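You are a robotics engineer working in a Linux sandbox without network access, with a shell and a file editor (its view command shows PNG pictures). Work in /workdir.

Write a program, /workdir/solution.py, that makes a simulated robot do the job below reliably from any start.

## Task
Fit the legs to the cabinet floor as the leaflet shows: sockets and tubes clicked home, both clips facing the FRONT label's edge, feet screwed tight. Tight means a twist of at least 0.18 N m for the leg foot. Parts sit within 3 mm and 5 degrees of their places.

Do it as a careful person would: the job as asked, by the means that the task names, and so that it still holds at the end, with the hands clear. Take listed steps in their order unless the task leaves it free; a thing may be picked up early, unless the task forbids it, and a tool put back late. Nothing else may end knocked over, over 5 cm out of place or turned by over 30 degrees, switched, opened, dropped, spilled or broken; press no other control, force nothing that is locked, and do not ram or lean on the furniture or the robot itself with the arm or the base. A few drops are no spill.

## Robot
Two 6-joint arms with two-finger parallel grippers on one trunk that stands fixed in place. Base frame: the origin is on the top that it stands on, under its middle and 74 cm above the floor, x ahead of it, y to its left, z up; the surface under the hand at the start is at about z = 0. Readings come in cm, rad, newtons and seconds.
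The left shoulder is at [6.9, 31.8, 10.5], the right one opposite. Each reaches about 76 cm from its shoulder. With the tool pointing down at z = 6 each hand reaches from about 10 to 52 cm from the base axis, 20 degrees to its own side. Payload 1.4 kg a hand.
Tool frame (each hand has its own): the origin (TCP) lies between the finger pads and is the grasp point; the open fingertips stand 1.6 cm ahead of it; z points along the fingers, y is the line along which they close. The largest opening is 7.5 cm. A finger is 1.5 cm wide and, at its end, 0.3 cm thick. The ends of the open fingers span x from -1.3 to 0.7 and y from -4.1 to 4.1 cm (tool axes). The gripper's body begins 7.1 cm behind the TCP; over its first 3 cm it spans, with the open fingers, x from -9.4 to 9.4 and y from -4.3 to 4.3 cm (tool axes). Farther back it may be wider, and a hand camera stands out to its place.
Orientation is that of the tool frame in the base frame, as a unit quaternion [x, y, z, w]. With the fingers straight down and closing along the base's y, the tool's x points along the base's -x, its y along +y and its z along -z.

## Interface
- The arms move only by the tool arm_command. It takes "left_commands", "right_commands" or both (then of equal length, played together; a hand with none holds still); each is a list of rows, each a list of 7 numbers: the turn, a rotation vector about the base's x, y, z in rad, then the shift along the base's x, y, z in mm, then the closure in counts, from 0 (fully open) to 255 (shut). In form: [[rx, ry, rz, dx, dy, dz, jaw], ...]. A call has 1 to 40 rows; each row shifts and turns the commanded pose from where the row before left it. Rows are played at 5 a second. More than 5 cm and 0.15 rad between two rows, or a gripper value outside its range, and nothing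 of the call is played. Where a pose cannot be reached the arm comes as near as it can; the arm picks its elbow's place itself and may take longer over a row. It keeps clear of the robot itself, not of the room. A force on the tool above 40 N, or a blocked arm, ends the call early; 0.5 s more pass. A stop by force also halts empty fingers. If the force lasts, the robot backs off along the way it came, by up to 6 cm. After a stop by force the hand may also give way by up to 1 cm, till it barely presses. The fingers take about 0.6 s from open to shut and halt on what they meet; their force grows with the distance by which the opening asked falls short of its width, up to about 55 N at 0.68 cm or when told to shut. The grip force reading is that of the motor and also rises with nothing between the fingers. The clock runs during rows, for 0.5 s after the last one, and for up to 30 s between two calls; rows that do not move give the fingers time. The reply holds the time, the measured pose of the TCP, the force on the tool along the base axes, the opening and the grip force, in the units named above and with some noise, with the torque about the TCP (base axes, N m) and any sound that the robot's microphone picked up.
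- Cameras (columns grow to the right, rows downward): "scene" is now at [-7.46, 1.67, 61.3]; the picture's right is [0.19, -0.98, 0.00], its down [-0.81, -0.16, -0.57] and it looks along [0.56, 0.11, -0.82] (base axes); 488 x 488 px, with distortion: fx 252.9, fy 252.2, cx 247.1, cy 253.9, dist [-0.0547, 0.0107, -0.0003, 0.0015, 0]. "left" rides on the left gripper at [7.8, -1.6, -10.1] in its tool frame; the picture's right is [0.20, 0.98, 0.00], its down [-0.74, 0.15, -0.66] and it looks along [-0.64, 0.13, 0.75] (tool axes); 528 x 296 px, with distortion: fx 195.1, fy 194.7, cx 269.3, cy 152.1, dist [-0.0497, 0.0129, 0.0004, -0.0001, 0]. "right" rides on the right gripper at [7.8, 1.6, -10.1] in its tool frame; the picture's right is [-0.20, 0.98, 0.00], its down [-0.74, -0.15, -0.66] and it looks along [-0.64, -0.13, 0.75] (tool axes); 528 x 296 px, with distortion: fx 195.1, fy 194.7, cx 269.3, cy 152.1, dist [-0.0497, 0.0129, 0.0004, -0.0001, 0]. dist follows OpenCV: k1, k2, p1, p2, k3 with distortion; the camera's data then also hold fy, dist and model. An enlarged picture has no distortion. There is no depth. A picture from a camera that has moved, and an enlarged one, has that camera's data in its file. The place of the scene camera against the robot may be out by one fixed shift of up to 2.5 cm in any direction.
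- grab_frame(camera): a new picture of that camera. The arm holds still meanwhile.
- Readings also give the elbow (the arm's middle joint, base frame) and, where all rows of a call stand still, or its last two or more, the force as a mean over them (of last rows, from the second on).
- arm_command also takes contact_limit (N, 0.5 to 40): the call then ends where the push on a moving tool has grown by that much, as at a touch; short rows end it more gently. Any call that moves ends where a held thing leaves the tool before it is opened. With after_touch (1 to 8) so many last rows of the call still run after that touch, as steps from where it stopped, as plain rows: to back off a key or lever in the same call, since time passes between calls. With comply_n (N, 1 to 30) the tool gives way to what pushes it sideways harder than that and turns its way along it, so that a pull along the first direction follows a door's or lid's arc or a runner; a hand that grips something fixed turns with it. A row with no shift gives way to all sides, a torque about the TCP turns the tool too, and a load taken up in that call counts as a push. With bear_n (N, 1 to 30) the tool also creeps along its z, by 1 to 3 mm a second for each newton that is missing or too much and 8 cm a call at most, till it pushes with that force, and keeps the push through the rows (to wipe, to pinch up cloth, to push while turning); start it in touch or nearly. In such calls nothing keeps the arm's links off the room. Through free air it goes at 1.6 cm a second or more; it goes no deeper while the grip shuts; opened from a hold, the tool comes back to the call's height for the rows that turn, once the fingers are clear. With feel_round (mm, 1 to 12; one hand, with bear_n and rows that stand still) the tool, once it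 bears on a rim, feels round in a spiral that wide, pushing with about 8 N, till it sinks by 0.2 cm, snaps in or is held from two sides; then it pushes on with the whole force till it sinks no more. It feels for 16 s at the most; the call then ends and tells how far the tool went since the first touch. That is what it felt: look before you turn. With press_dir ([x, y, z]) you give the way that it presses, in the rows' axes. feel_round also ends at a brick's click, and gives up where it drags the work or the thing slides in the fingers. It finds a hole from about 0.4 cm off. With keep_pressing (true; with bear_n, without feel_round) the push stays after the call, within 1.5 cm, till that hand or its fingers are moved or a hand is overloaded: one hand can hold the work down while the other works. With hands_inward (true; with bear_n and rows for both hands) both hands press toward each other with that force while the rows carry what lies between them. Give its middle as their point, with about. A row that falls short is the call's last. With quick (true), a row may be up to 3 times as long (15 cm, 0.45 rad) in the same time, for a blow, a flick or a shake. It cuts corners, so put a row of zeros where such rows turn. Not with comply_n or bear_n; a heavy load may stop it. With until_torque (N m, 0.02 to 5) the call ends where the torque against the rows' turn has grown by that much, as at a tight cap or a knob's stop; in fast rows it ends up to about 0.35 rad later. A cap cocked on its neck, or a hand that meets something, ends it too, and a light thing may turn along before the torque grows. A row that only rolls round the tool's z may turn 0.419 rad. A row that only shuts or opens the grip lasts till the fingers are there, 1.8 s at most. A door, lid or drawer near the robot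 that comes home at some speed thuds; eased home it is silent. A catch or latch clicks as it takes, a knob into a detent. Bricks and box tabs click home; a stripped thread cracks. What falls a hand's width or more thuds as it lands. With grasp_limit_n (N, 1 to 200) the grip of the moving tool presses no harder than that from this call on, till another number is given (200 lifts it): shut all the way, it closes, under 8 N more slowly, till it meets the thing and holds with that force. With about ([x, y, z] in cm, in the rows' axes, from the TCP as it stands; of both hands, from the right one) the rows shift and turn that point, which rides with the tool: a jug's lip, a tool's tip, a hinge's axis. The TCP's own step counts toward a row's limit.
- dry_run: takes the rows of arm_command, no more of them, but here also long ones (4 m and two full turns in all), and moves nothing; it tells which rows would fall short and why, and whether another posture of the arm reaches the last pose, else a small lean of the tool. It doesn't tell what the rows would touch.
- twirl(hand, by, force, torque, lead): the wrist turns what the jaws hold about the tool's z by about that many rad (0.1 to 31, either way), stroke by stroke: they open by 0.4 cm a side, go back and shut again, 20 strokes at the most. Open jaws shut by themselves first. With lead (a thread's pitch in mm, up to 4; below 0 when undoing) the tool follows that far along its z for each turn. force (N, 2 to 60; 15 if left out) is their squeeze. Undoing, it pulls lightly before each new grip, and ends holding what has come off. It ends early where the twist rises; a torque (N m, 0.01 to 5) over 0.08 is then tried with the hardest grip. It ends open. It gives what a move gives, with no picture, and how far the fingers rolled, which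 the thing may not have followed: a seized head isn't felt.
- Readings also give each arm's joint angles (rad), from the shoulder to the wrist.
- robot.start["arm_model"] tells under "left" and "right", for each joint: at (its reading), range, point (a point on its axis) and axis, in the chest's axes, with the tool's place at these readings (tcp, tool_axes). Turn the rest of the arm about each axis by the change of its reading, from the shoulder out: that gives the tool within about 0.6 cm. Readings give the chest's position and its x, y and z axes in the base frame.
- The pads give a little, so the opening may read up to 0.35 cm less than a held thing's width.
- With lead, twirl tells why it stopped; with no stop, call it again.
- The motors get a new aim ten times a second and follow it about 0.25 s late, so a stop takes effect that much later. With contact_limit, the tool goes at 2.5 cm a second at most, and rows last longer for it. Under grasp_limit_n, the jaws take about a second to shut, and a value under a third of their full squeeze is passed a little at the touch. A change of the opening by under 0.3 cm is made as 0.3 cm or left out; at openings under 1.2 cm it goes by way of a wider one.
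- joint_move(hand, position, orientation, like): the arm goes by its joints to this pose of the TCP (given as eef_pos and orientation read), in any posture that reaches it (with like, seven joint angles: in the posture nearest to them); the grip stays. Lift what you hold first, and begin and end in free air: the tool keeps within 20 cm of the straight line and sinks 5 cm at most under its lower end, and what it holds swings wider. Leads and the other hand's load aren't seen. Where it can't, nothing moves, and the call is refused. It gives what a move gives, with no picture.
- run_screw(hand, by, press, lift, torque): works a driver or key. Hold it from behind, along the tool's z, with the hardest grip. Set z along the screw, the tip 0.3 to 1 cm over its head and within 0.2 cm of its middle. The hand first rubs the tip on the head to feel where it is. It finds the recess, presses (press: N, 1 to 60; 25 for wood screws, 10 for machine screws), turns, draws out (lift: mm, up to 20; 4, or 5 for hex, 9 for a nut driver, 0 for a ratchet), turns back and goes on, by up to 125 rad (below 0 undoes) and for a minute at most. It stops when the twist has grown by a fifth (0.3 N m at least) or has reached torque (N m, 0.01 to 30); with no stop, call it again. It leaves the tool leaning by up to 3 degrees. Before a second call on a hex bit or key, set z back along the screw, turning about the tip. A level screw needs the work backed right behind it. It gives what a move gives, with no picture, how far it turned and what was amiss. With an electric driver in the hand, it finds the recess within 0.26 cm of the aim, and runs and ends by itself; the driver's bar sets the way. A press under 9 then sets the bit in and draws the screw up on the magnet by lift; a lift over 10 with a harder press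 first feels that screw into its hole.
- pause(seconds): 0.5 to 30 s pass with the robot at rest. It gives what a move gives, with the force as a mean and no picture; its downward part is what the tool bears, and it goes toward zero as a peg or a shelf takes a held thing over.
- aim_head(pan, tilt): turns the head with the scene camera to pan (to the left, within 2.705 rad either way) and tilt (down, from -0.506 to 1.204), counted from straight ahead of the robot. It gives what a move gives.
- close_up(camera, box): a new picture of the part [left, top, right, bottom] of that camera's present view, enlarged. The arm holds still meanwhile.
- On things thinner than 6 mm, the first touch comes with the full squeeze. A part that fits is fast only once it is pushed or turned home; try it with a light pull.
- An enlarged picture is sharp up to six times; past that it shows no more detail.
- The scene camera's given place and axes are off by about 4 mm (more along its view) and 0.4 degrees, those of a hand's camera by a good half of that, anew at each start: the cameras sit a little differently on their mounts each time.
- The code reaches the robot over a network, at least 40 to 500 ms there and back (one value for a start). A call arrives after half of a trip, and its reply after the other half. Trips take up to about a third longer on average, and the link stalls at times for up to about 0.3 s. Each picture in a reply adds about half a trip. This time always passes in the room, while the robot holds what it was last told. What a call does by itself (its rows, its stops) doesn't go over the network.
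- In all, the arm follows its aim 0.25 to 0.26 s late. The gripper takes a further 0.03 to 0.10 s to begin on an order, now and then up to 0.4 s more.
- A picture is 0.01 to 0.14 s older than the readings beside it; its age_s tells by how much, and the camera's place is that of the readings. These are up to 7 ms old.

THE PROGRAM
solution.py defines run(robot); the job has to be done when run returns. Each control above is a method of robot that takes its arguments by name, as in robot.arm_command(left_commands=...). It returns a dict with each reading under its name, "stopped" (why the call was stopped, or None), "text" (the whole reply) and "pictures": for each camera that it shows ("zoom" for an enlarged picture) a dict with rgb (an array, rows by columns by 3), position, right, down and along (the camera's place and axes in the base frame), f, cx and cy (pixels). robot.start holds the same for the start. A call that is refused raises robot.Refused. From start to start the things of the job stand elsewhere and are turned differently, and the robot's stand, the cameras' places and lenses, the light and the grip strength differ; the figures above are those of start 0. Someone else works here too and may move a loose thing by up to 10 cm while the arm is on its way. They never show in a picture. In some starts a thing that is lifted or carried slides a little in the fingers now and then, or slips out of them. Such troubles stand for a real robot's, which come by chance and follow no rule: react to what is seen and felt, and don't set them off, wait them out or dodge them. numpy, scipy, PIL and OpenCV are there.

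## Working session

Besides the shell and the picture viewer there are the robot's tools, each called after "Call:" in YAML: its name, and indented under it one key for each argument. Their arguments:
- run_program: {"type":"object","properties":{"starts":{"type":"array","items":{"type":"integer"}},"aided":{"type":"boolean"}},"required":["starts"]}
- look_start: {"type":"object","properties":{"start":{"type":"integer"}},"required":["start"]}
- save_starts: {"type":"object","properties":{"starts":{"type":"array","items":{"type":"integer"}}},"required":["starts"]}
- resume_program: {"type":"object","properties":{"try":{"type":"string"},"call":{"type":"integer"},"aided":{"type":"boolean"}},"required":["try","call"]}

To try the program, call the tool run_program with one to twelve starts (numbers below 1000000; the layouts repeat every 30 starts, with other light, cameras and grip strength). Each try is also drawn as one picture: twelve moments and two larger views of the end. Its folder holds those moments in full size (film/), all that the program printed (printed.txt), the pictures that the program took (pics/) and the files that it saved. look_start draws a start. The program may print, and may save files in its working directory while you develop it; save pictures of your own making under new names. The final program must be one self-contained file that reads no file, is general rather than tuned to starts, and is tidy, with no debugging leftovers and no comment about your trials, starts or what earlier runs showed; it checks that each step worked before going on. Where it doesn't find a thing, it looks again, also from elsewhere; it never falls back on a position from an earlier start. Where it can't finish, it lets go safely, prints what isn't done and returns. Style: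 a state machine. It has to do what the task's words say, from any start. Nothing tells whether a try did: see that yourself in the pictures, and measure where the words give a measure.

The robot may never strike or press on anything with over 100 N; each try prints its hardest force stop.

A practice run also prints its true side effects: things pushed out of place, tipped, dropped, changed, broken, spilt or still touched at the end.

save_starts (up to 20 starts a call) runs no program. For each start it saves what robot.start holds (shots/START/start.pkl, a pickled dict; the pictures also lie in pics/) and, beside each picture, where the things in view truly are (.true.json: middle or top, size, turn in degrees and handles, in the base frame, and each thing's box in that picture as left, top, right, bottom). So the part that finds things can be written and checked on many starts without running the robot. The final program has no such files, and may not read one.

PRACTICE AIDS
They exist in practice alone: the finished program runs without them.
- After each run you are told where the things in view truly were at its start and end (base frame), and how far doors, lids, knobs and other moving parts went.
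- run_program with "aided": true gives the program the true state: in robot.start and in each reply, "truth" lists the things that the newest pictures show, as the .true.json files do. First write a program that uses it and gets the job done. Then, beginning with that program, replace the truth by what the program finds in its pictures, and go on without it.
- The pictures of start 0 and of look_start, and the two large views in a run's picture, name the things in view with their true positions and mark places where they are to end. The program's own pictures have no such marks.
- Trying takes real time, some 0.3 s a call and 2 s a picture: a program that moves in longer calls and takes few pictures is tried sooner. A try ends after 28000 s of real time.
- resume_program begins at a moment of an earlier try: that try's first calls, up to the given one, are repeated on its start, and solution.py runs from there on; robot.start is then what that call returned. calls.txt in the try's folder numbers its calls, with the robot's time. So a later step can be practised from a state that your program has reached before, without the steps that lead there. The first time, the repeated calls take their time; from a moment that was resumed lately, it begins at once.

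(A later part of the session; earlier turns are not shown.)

```bash
cd /workdir; cat runs/029*/log.txt
```

```text
[381] t=644 SCREW the back left foot
     site m0.67 n1253 [-3.5  2.3  2.7  0.4  0.  -0.1] (1) f001 o0.85/159
     seated m0.76 n366 [ 0.  -0.3  8.5 -0.3 -0.2  0. ] (3) f002
     grip F[0.9, 0.2, 0.4] M[-0.01, -0.04, 0.02] w5.25
      ~ 388 662.9 arm_command stopped in row 22 (right hand): the torque grew by the amount asked; the commanded pose is now the measured one stopped in row 22 (right hand): the torque grew by the amount asked; the commanded pose is now the measured one
     bear (3.0,) [ 2.5 -3.4  0.5 -1.3 -0.2  5.5] F[1.7, 1.3, 2.0] M[0.36, -0.26, -0.14] w5.25
     grip F[-0.2, -0.1, 0.2] M[0.23, -0.24, 0.0] w5.25
     exert (10.0, 0.7) [ 1.1 -0.8 -2.   0.1  0.  -2.9] F[2.4, 0.2, 12.1] M[0.06, 0.05, 0.15] w5.25
     exert (10.0, 0.7) [-0.3 -0.3  0.3  0.1 -0.  -2.3] F[3.6, 3.0, 13.6] M[-0.07, 0.04, 0.12] w5.25
     exert (10.0, 0.7) [-0.3 -0.2 -0.  -0.  -0.  -2.4] F[1.0, 1.5, 12.1] M[-0.05, 0.08, 0.09] w5.25
     exert (10.0, 0.7) [-0.2  0.2 -0.   0.1 -0.  -2.1] F[1.9, 1.3, 12.2] M[-0.08, 0.13, 0.14] w5.25
      ~ 395 674.2 arm_command None right hand out of reach, approached as far as the arm can: row 1 (row 1: the arm can't take that pose from this posture; short by 0.0 cm and 0.087 rad)
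     site m0.72 n1030 [ 1.6 -3.7  3.3  0.1 -0.1 -0.2] (1) f003 o0.86/228
Setback: the back left foot is not tight yet
[398] t=676 RECOVER 
[400] t=682 SURVEY 
[426] t=710 TAKE_STOCK 
     board [ 30.96 -19.02   2.  ] -0.006 leaflet [ 48.77 -20.56   0.  ] holder [ 33.34 -58.36   2.2 ]
      [('foot', 16.9, -63.7, 0, 0.64), ('foot', 37.2, -73.3, 0, 0.63)] cpu 10.3
[426] t=710 SCREW the back left foot
     site m0.66 n1247 [-4.6  4.5  2.6  0.4 -0.1  0.2] (1) f004 o0.83/153
     seated m0.77 n364 [-0.1 -0.3  6.9 -0.4 -0.3  0. ] (3) f005
     grip F[3.3, 0.7, 2.8] M[0.09, -0.18, 0.04] w5.25
     bear (3.0,) [ 3.4 -6.6 -0.6 -1.5 -0.9  0. ] F[-6.0, -5.4, 0.8] M[-0.16, 0.2, 0.09] w5.25
     grip F[0.3, -0.5, 1.1] M[-0.03, 0.05, -0.05] w5.19
     bear (3.0,) [ 3.5 -6.3  1.2 -1.7 -1.1  0.3] F[-5.0, -6.2, -0.4] M[-0.26, 0.2, 0.11] w5.19
     grip F[-6.9, -6.1, -0.3] M[-0.01, -0.02, -0.01] w5.22
     bear (3.0,) [ 3.4 -6.   0.9 -1.9 -1.1  0. ] F[-2.0, -3.1, 1.5] M[-0.21, 0.21, 0.12] w5.2
     grip F[-2.3, -4.1, -0.1] M[-0.03, 0.04, -0.05] w5.25
     bear (3.0,) [ 3.5 -6.3 -0.7 -1.9 -0.8  0. ] F[-4.8, -6.9, -0.1] M[-0.04, 0.01, 0.09] w5.25
     grip F[-3.8, -4.4, -0.2] M[0.07, -0.12, -0.07] w5.25
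     bear (3.0,) [ 4.4 -6.3  1.1 -2.1 -1.4  0.2] F[-3.5, -6.6, 0.5] M[-0.17, 0.28, 0.1] w5.27
     grip F[-0.8, -1.3, 1.5] M[-0.01, 0.02, -0.13] w5.24
      ~ 455 821.6 arm_command stopped in row 15 (right hand): the torque grew by the amount asked; the commanded pose is now the measured one stopped in row 15 (right hand): the torque grew by the amount asked; the commanded pose is now the measured one
     bear (3.0,) [ 6.2 -1.8  0.2 -1.7 -1.4 62.8] F[1.5, 1.0, 2.0] M[0.17, 0.12, -0.37] w5.24
     grip F[-0.2, -0.5, -0.6] M[0.07, -0.04, -0.08] w5.22
     exert (10.0, 0.7) [ 1.  -2.2 -1.3 -0.1  0.1 -1.3] F[-3.1, -2.9, 7.2] M[0.18, 0.07, 0.41] w5.22
     exert (10.0, 0.7) [ 0.  -0.  -0.   0.1  0.  -1. ] F[-1.9, -1.5, 7.6] M[0.1, 0.1, 0.44] w5.22
     site m0.78 n722 [ 3.6 -0.8  1.7  0.   0.1 -0.4] (1) f006 o0.97/195
     seated m0.74 n352 [ 0.1 -0.1  0.   0.   0.3  0. ] (3) f007
[464] t=831 SEARCH 
     board [ 30.96 -19.02   2.  ] -0.006 leaflet [ 48.77 -20.56   0.  ] holder [ 33.34 -58.36   2.2 ]
      [('foot', 16.9, -63.7, 0, 0.64), ('foot', 37.2, -73.3, 0, 0.63)] cpu 2.6
[466] t=839 SEARCH 
     board [ 30.96 -19.02   2.  ] -0.006 leaflet [ 48.77 -20.56   0.  ] holder [ 33.34 -58.36   2.2 ]
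      [('foot', 16.9, -63.7, 0, 0.64), ('foot', 37.2, -73.3, 0, 0.63)] cpu 0.7
[468] t=848 SEARCH 
     board [ 30.96 -19.02   2.  ] -0.006 leaflet [ 48.77 -20.56   0.  ] holder [ 33.34 -58.36   2.2 ]
      [('foot', 16.9, -63.7, 0, 0.64), ('foot', 37.2, -73.3, 0, 0.63)] cpu 2.4
[470] t=856 SEARCH 
     board [ 30.96 -19.02   2.  ] -0.006 leaflet [ 48.77 -20.56   0.  ] holder [ 33.34 -58.36   2.2 ]
      [('foot', 16.9, -63.7, 0, 0.64), ('foot', 37.2, -73.3, 0, 0.63)] cpu 2.2
[472] t=863 PICK right the front left foot at [ 37.2 -73.3   2.3] tilt 0 grasp 28 w5.2 tool 28 stand None
     part m0.70 n296 [ 3.6 -6.3  2.4 -0.4  0.1 -0. ] (1) f008
     settle [-2.8  0.7  0.5  0.4  0.2 -0.4]
     settle [ 0.4  1.3 -0.2 -0.1  0.2  0.3]
     grip F[-0.2, -0.8, 4.7] M[0.19, -0.02, -0.01] w5.24
[478] t=877 CARRY 
[479] t=883 ALIGN 
     held m0.73 n365 [-2.4  0.1 -3.3  0.7 -0.4 -0.4] (1) f009
     site m0.70 n1456 [-0.2  2.   2.9  0.1  0.1 -0. ] (1) f010 o0.91/218
[483] t=887 INSERT true off [-2. -3. 52.] thought [-0.7  0.2 34. ] yaw 115.0
     enter True [ 1.2  0.2 11.6 -0.6  0.3 -0.1] F[0.4, 0.9, 1.8] M[-0.04, 0.03, -0.05] w5.24
     exert (0.0,) [-0.6  0.7  0.3 -0.  -0.1  0.2] F[-0.1, 0.1, -0.3] M[0.02, 0.0, -0.01] w5.24
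[491] t=899 SCREW the front left foot
     site m0.76 n730 [-6.  -2.   0.8  0.5  0.1 -0. ] (1) f011 o0.93/249
     seated m0.75 n370 [-0.2 -0.2  8.8  0.  -0.5 -0. ] (3) f012
     grip F[3.7, 4.5, 2.3] M[-0.12, 0.03, 0.03] w5.2
     bear (3.0,) [ 2.5  0.7 -2.6  0.2 -0.1  0.3] F[4.2, 0.4, 3.3] M[0.1, -0.22, 0.11] w5.2
     grip F[1.2, 4.3, 2.3] M[0.01, 0.12, -0.06] w5.24
     bear (3.0,) [ 3.5 -1.2 -2.1  0.1 -0.4  0.2] F[4.2, 0.7, 4.3] M[-0.04, -0.21, 0.11] w5.24
     grip F[1.5, 5.8, 2.9] M[-0.04, 0.06, -0.05] w5.27
     bear (3.0,) [ 3.4 -0.8 -1.9  0.3 -0.4  0.1] F[4.7, 1.3, 5.4] M[-0.06, -0.12, 0.08] w5.27
     grip F[0.1, 3.8, 1.6] M[-0.01, 0.02, -0.05] w5.2
     bear (3.0,) [ 3.4 -0.9 -2.3  0.2 -0.6  0.5] F[4.9, 2.0, 4.4] M[-0.01, -0.18, 0.13] w5.2
     grip F[0.3, 5.0, 2.0] M[-0.04, -0.02, -0.06] w5.24
      ~ 514 1002.9 arm_command stopped in row 19 (right hand): the torque grew by the amount asked; the commanded pose is now the measured one stopped in row 19 (right hand): the torque grew by the amount asked; the commanded pose is now the measured one
     bear (3.0,) [  4.5   1.7   0.6  -0.1  -2.1 116. ] F[-0.2, 1.1, 0.3] M[-0.01, 0.0, -0.16] w5.25
     grip F[-0.1, 0.2, 0.3] M[-0.07, 0.04, -0.06] w5.25
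     exert (10.0, 0.7) [ 0.4 -0.2 -1.6 -0.1  0.1 -0.8] F[0.8, 0.4, 9.3] M[-0.12, 0.08, 0.44] w5.25
     site m0.72 n805 [-0.1  0.4  0.4 -0.1 -0.  -0.2] (1) f013 o0.92/266
     seated m0.70 n355 [-0.5  0.1  0.1  0.  -0.1 -0. ] (3) f014
[522] t=1010 PICK right the back right foot at [ 16.9 -63.7   2.3] tilt 0 grasp 10 w5.2 tool 10 stand None
     part m0.73 n305 [-0.7 -6.2  0.3 -0.1  0.2 -0. ] (1) f015
     settle [-0.2  0.5 -2.1  0.2  0.3  0.2]
     settle [-0.8 -0.3 -0.5  0.  -0.  -0. ]
     grip F[0.7, -1.2, 3.2] M[0.07, 0.01, -0.07] w5.22
[529] t=1028 CARRY 
[530] t=1032 ALIGN 
     held m0.72 n352 [-0.1 -0.  -1.6 -0.  -0.1  0. ] (1) f016
     site m0.75 n825 [ 2.4 -0.7  1.4 -0.3  0.1  0.1] (1) f017 o0.97/150
[534] t=1037 INSERT true off [-3.  1. 53.] thought [ 0.8 -0.6 34. ] yaw -134.0
     enter True [-0.  -1.2 15.7 -0.1  0.1 -0.1] F[6.2, 0.0, 1.4] M[-0.03, 0.07, -0.07] w5.22
     bear (2.0,) [-0.8  0.7  0.8  0.1  0.1  0.1] F[6.2, -1.1, 4.2] M[0.14, 0.09, -0.01] w5.22
     exert (0.0,) [ 0.4 -0.9 -0.  -0.1 -0.1 -0.1] F[-0.6, 0.6, -0.8] M[0.06, -0.04, 0.01] w5.2
[543] t=1050 SCREW the back right foot
     site m0.68 n1346 [-4.1  3.8  1.2  0.4 -0.2 -0.1] (1) f018 o0.84/254
     seated m0.72 n368 [-0.2 -0.2  7.8 -0.1 -0.3  0. ] (3) f019
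     grip F[5.6, -2.1, 1.8] M[0.06, -0.05, 0.06] w5.27
      ~ 550 1064.6 arm_command stopped in row 4 (right hand): the torque grew by the amount asked; the commanded pose is now the measured one stopped in row 4 (right hand): the torque grew by the amount asked; the commanded pose is now the measured one
     bear (3.0,) [   0.8   -1.5    1.    -0.1    1.4 -125.7] F[3.9, -0.1, 2.6] M[0.26, -0.41, -0.1] w5.25
     grip F[-1.4, -1.4, 1.1] M[0.05, -0.36, 0.11] w5.25
     exert (10.0, 0.7) [-1.7 -0.4 -1.3  0.4 -0.  -3. ] F[-1.1, 0.7, 6.9] M[-0.09, 0.07, 0.1] w5.25
     exert (10.0, 0.7) [-0.1 -0.6 -0.   0.1 -0.3 -1.8] F[1.8, 0.8, 10.3] M[-0.32, 0.82, 0.13] w5.25
     exert (10.0, 0.7) [ 0.2 -0.2  0.   0.  -0.3 -1.4] F[1.5, 1.8, 8.1] M[-0.39, 1.19, 0.12] w5.25
     exert (10.0, 0.7) [-0.2  0.2 -0.1  0.1 -0.1 -0.9] F[2.0, 2.4, 10.0] M[-0.42, 1.36, 0.13] w5.25
     site m0.68 n1382 [-4.4  2.   0.6  0.3 -0.2 -0.3] (1) f020 o0.84/287
Setback: the back right foot is not tight yet
[560] t=1077 RECOVER 
END t=1082 setbacks 3 cpu 32
```

```bash
cd /workdir && wc -l src/*.py && cat src/a_head.py src/b_kin.py src/c_view.py
```

```text
   108 src/a_head.py
    71 src/b_kin.py
    96 src/c_view.py
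   293 src/d_shape.py
   159 src/e_parts.py
   221 src/f_arm.py
    56 src/g_calib.py
   207 src/h_find.py
   387 src/i_plan.py
   108 src/j_eyes.py
   495 src/k_job.py
     5 src/z_run.py
  2206 total
"""Fits four legs (socket, tube, clip, foot) to a cabinet floor. Lengths are in cm, angles in rad."""
import math
from functools import cache, cached_property
from typing import NamedTuple

import cv2
import numpy as np
from scipy import ndimage
from scipy.optimize import least_squares, linear_sum_assignment
from scipy.spatial import ConvexHull
from scipy.spatial.transform import Rotation

AHEAD, LEFT, UP = np.eye(3)
HANDS = ("left", "right")


def unit(v):
    v = np.asarray(v, float)
    return v / np.maximum(np.linalg.norm(v, axis=-1, keepdims=True), 1e-12)


def turn(rotvec):
    return Rotation.from_rotvec(rotvec).as_matrix()


def turn_about(axis, angle):
    return turn(np.multiply.outer(angle, axis))


def rotvec(matrix):
    return Rotation.from_matrix(matrix).as_rotvec()


def wrap(angle):
    return (angle + np.pi) % (2 * np.pi) - np.pi


def turn_between(a, b):
    """The shortest rotation that takes direction a to direction b."""
    a, b = unit(a), unit(b)
    axis = np.cross(a, b)
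    sine = np.linalg.norm(axis)
    if sine < 1e-9:
        return np.eye(3) if a @ b > 0 else turn(np.pi * unit(np.cross(a, [0.6, 0.8, 0.1])))
    return turn(axis / sine * math.atan2(sine, a @ b))


def angle_between(a, b):
    return math.acos(float(np.clip(unit(a) @ unit(b), -1, 1)))


class Pose:
    """A rigid placement, or a row of them: rotation R and position p."""

    def __init__(self, R=None, p=None):
        self.R = np.eye(3) if R is None else np.array(R, float)
        self.p = np.zeros(3) if p is None else np.array(p, float)
        if self.R.ndim > self.p.ndim + 1:
            self.p = np.tile(self.p, (len(self.R), 1))
        elif self.R.ndim < self.p.ndim + 1:
            self.R = np.tile(self.R, (len(self.p), 1, 1))

    def __getitem__(self, index):
        return Pose(self.R[index], self.p[index])

    def __matmul__(self, other):
        return Pose(self.R @ other.R, (self.R @ other.p[..., None])[..., 0] + self.p)

    def __call__(self, points):
        return np.asarray(points, float) @ self.R.swapaxes(-1, -2) + (self.p if self.p.ndim == 1 else self.p[:, None])

    def inv(self):
        back = self.R.swapaxes(-1, -2)
        return Pose(back, -(back @ self.p[..., None])[..., 0])

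    def shifted(self, shift):
        return Pose(self.R, self.p + shift)

    def turned(self, R, about):
        return Pose(R, about) @ self.shifted(-about)

    def toward(self, other, share):
        return Pose(turn(share * rotvec(other.R @ self.R.T)) @ self.R, self.p + share * (other.p - self.p))

    @property
    def axis(self):
        return self.R[..., 2]

    @property
    def yaw(self):
        return math.atan2(self.R[1, 0] - self.R[0, 1], self.R[0, 0] + self.R[1, 1])


def upright(p, yaw=0.0):
    return Pose(turn_about(UP, yaw), p)


def small_motion(state):
    return Pose(turn(state[3:]), state[:3])


def grid(*axes):
    return np.stack(np.meshgrid(*axes, indexing="ij"), -1).reshape(-1, len(axes))


class Trouble(Exception):
    """A step did not go as planned."""


# ---------------------------------------------------------------- arm geometry

SHOULDER_OUT, UPPER_ARM, WRIST_LINK = 2.0, 26.4, 7.4
FOREARM = np.array([24.5, 6.0])
TCP_FROM_WRIST = np.array([4.4, 0.0, 16.625])
TOOL_AT_ZERO = np.array([[0.0, 0, 1], [0, 1, 0], [-1, 0, 0]])


class Kinematics:
    """One arm. Its six angles are counted as on the right arm, with the wrist's yaw from its middle."""

    def __init__(self, model, chest):
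        joints = [0, 1, 3, 4, 5, 6]
        side = np.sign(model["axis"][0][2])
        self.sign = np.array([side, 1, 1, 1, side, side])
        self.zero = np.array([0, 0, 0, 0, np.pi / 2, 0])
        ends = (np.array(model["range"])[joints] - self.zero[:, None]) * self.sign[:, None]
        self.low, self.high = ends.min(1), ends.max(1)
        self.base = np.array([model["point"][0][0], model["point"][0][1], model["point"][1][2] + chest[2]])

    def from_reading(self, angles):
        return (np.array(angles)[[0, 1, 3, 4, 5, 6]] - self.zero) * self.sign

    def to_reading(self, q):
        return np.insert(q * self.sign + self.zero, 2, 0.0).tolist()

    def chain(self, q):
        """Points on the joints' axes, the axes, and the tool's pose; takes one set of angles or a row of them."""
        q = np.asarray(q).T
        swing = turn_about(UP, q[0])
        upper = swing @ turn_about(LEFT, q[1])
        fore = upper @ turn_about(LEFT, q[2] - np.pi / 2)
        link = fore @ turn_about(LEFT, q[3])
        tool = link @ turn_about(UP, -q[4]) @ turn_about(AHEAD, q[5]) @ TOOL_AT_ZERO
        shoulder = self.base + swing[..., 0] * SHOULDER_OUT
        elbow = shoulder + upper[..., 2] * UPPER_ARM
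        knuckle = elbow + fore @ [FOREARM[0], 0, FOREARM[1]]
        wrist = knuckle + link[..., 0] * WRIST_LINK
        points = np.stack([self.base + 0 * wrist, shoulder, elbow, knuckle, wrist, wrist], -2)
        axes = np.stack([swing[..., 2], *[swing[..., 1]] * 3, -link[..., 2], tool[..., 2]], -2)
        return points, axes, Pose(tool, wrist + tool @ TCP_FROM_WRIST)

    def forward(self, q):
        return self.chain(q)[2]

    def jacobian(self, q):
        points, axes, tool = self.chain(q)
        return np.vstack([np.cross(axes, tool.p - points).T, axes.T])

    def inverse(self, R, p, offsets=0.0):
        """Joint angles and the room left to the nearest limit (below 0: out of reach); takes arrays of poses."""
        wrist = p - R @ TCP_FROM_WRIST - self.base
        swing = np.arctan2(wrist[..., 1], wrist[..., 0])
        out = np.stack([np.cos(swing), np.sin(swing), 0 * swing], -1)
        side = np.stack([-np.sin(swing), np.cos(swing), 0 * swing], -1)
        along = R[..., 2]
        pitch = np.arctan2(-along[..., 2], (along * out).sum(-1))
        yaw = -np.arcsin(np.clip((along * side).sum(-1), -1, 1))
        link_up = out * np.sin(pitch)[..., None] + UP * np.cos(pitch)[..., None]
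        roll = np.arctan2((R[..., 1] * link_up).sum(-1), -(R[..., 0] * link_up).sum(-1))
        r = np.hypot(wrist[..., 0], wrist[..., 1]) - SHOULDER_OUT - WRIST_LINK * np.cos(pitch)
        h = wrist[..., 2] + WRIST_LINK * np.sin(pitch)
        span, fore = np.hypot(r, h), np.linalg.norm(FOREARM)
        bend = np.arccos(np.clip((span ** 2 - UPPER_ARM ** 2 - fore ** 2) / (2 * UPPER_ARM * fore), -1, 1))
        shoulder = np.arctan2(r, h) - np.arctan2(fore * np.sin(bend), UPPER_ARM + fore * np.cos(bend))
        elbow = bend + math.atan2(FOREARM[1], FOREARM[0])
        q = np.stack([swing, shoulder, elbow, pitch + np.pi / 2 - shoulder - elbow, yaw, roll], -1)
        room = np.minimum(q - offsets - self.low, self.high - q + offsets).min(-1)
        return q, np.minimum(room, np.minimum(0.5 * (bend - 0.3), 0.1 * (r + WRIST_LINK * np.cos(pitch) - 6.0)))


# ---------------------------------------------------------------- pictures

CLEAR_EDGE = 2.5


class View:
    """A picture with its camera. The camera's frame has x to the right, y down and z along the view."""

    def __init__(self, picture):
        self.rgb = np.asarray(picture["rgb"])
        self.size = np.array(self.rgb.shape[1::-1])
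        u, _, vt = np.linalg.svd(np.array([picture[k] for k in ("right", "down", "along")], float).T)
        self.told = Pose(u @ vt, picture["position"])
        self.pose = self.told
        self.focal = np.array([picture["f"], picture.get("fy", picture["f"])], float)
        self.centre = np.array([picture["cx"], picture["cy"]], float)
        self.dist = np.array(picture.get("dist", np.zeros(5)), float)

    def distort(self, xy):
        k1, k2, p1, p2, k3 = self.dist
        x, y = xy[..., 0], xy[..., 1]
        rr = np.minimum(x * x + y * y, 4.0)
        gain = 1 + rr * (k1 + rr * (k2 + rr * k3))
        return np.stack([x * gain + 2 * p1 * x * y + p2 * (rr + 2 * x * x),
                         y * gain + p1 * (rr + 2 * y * y) + 2 * p2 * x * y], -1)

    def pixels(self, local):
        """Pixels of points that are given in the camera's frame."""
        return self.distort(local[..., :2] / np.maximum(local[..., 2:], 0.1)) * self.focal + self.centre

    def project(self, points):
        return self.pixels(self.pose.inv()(points))

    def rays(self, pixels):
        seen = (np.asarray(pixels, float) - self.centre) / self.focal
        xy = seen
        for _ in range(8 if self.dist.any() else 0):
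            xy = xy + seen - self.distort(xy)
        return unit(np.concatenate([xy, np.ones_like(xy[..., :1])], -1)) @ self.pose.R.T

    def on_level(self, pixels, height):
        rays = self.rays(pixels)
        return self.pose.p + rays * ((height - self.pose.p[2]) / np.minimum(rays[..., 2:], -1e-3))

    def holds(self, pixels, margin=0.0):
        return ((pixels >= margin) & (pixels <= self.size - 1 - margin)).all(-1)

    def scale_at(self, point):
        """Pixels per cm at that point."""
        return self.focal[0] / max(self.pose.inv()(point)[2], 1.0)

    @cached_property
    def tones(self):
        """The picture, smoothed, with the dark tones spread."""
        return cv2.GaussianBlur(255 * (self.rgb.astype(np.float32) / 255) ** 0.7, (0, 0), 0.8)

    @cached_property
    def colours(self):
        """For each pixel its warmth (red against blue), its greenness and its brightness."""
        red, green, blue = np.moveaxis(cv2.GaussianBlur(self.rgb.astype(np.float32), (0, 0), 1.2) + 8, 2, 0)
        return np.dstack([np.log(red / blue), np.log(green * green / red / blue), (red + green + blue) / 3])

    @cached_property
    def wood(self):
        """The colours of the table's top in this picture."""
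        colours = self.colours[::3, ::3].reshape(-1, 3)
        wooden = (colours[:, 0] > 0.38) & (colours[:, 0] < 0.72) & (colours[:, 2] > 50)
        return np.median(colours[wooden], 0) if wooden.mean() > 0.03 else np.array([0.55, 0.12, 110.0])

    @cached_property
    def edge_field(self):
        """For each pixel, how clear its edge is (0 to 1) times the cosine and sine of twice the edge's direction."""
        gx, gy = (cv2.Sobel(self.tones, cv2.CV_32F, *d, scale=1 / 8) for d in ((1, 0), (0, 1)))
        field = np.dstack([(gx * gx - gy * gy).mean(2), 2 * (gx * gy).mean(2)])
        energy = np.linalg.norm(field, axis=2, keepdims=True)
        return field / (energy + CLEAR_EDGE ** 2)

    def sample(self, image, pixels):
        flat = np.asarray(pixels, np.float32).reshape(len(pixels), -1, 2)
        values = cv2.remap(image, flat, None, cv2.INTER_LINEAR, borderMode=cv2.BORDER_REPLICATE)
        return values.reshape(np.shape(pixels)[:-1] + image.shape[2:])

    def edges_near(self, pixels, normals, reach):
        """For each pixel, the offset along its normal to the likeliest edge, and how clear that is (0 to 1)."""
        steps = np.arange(-math.ceil(reach) - 1.5, math.ceil(reach) + 1.6, 0.5)
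        along = normals[:, ::-1] * [1, -1]
        line = pixels[:, None] + steps[None, :, None] * normals[:, None]
        profile = sum(self.sample(self.tones, line + side * along[:, None]) for side in (-1.5, 0, 1.5)) / 3
        slope = np.sqrt(((profile[:, 2:] - profile[:, :-2]) ** 2).mean(2))
        before, here, after, steps = slope[:, :-2], slope[:, 1:-1], slope[:, 2:], steps[2:-2]
        clear = np.where((here >= before) & (here > after), here ** 2 / (here ** 2 + CLEAR_EDGE ** 2), 0)
        best = np.argmax(clear * here ** 0.25 * np.exp(-(1.4 * steps / reach) ** 2), 1)
        a, b, c, clear = (v[np.arange(len(best)), best] for v in (before, here, after, clear))
        return steps[best] + 0.25 * np.clip((c - a) / np.maximum(2 * b - a - c, 1e-6), -1, 1), clear
```

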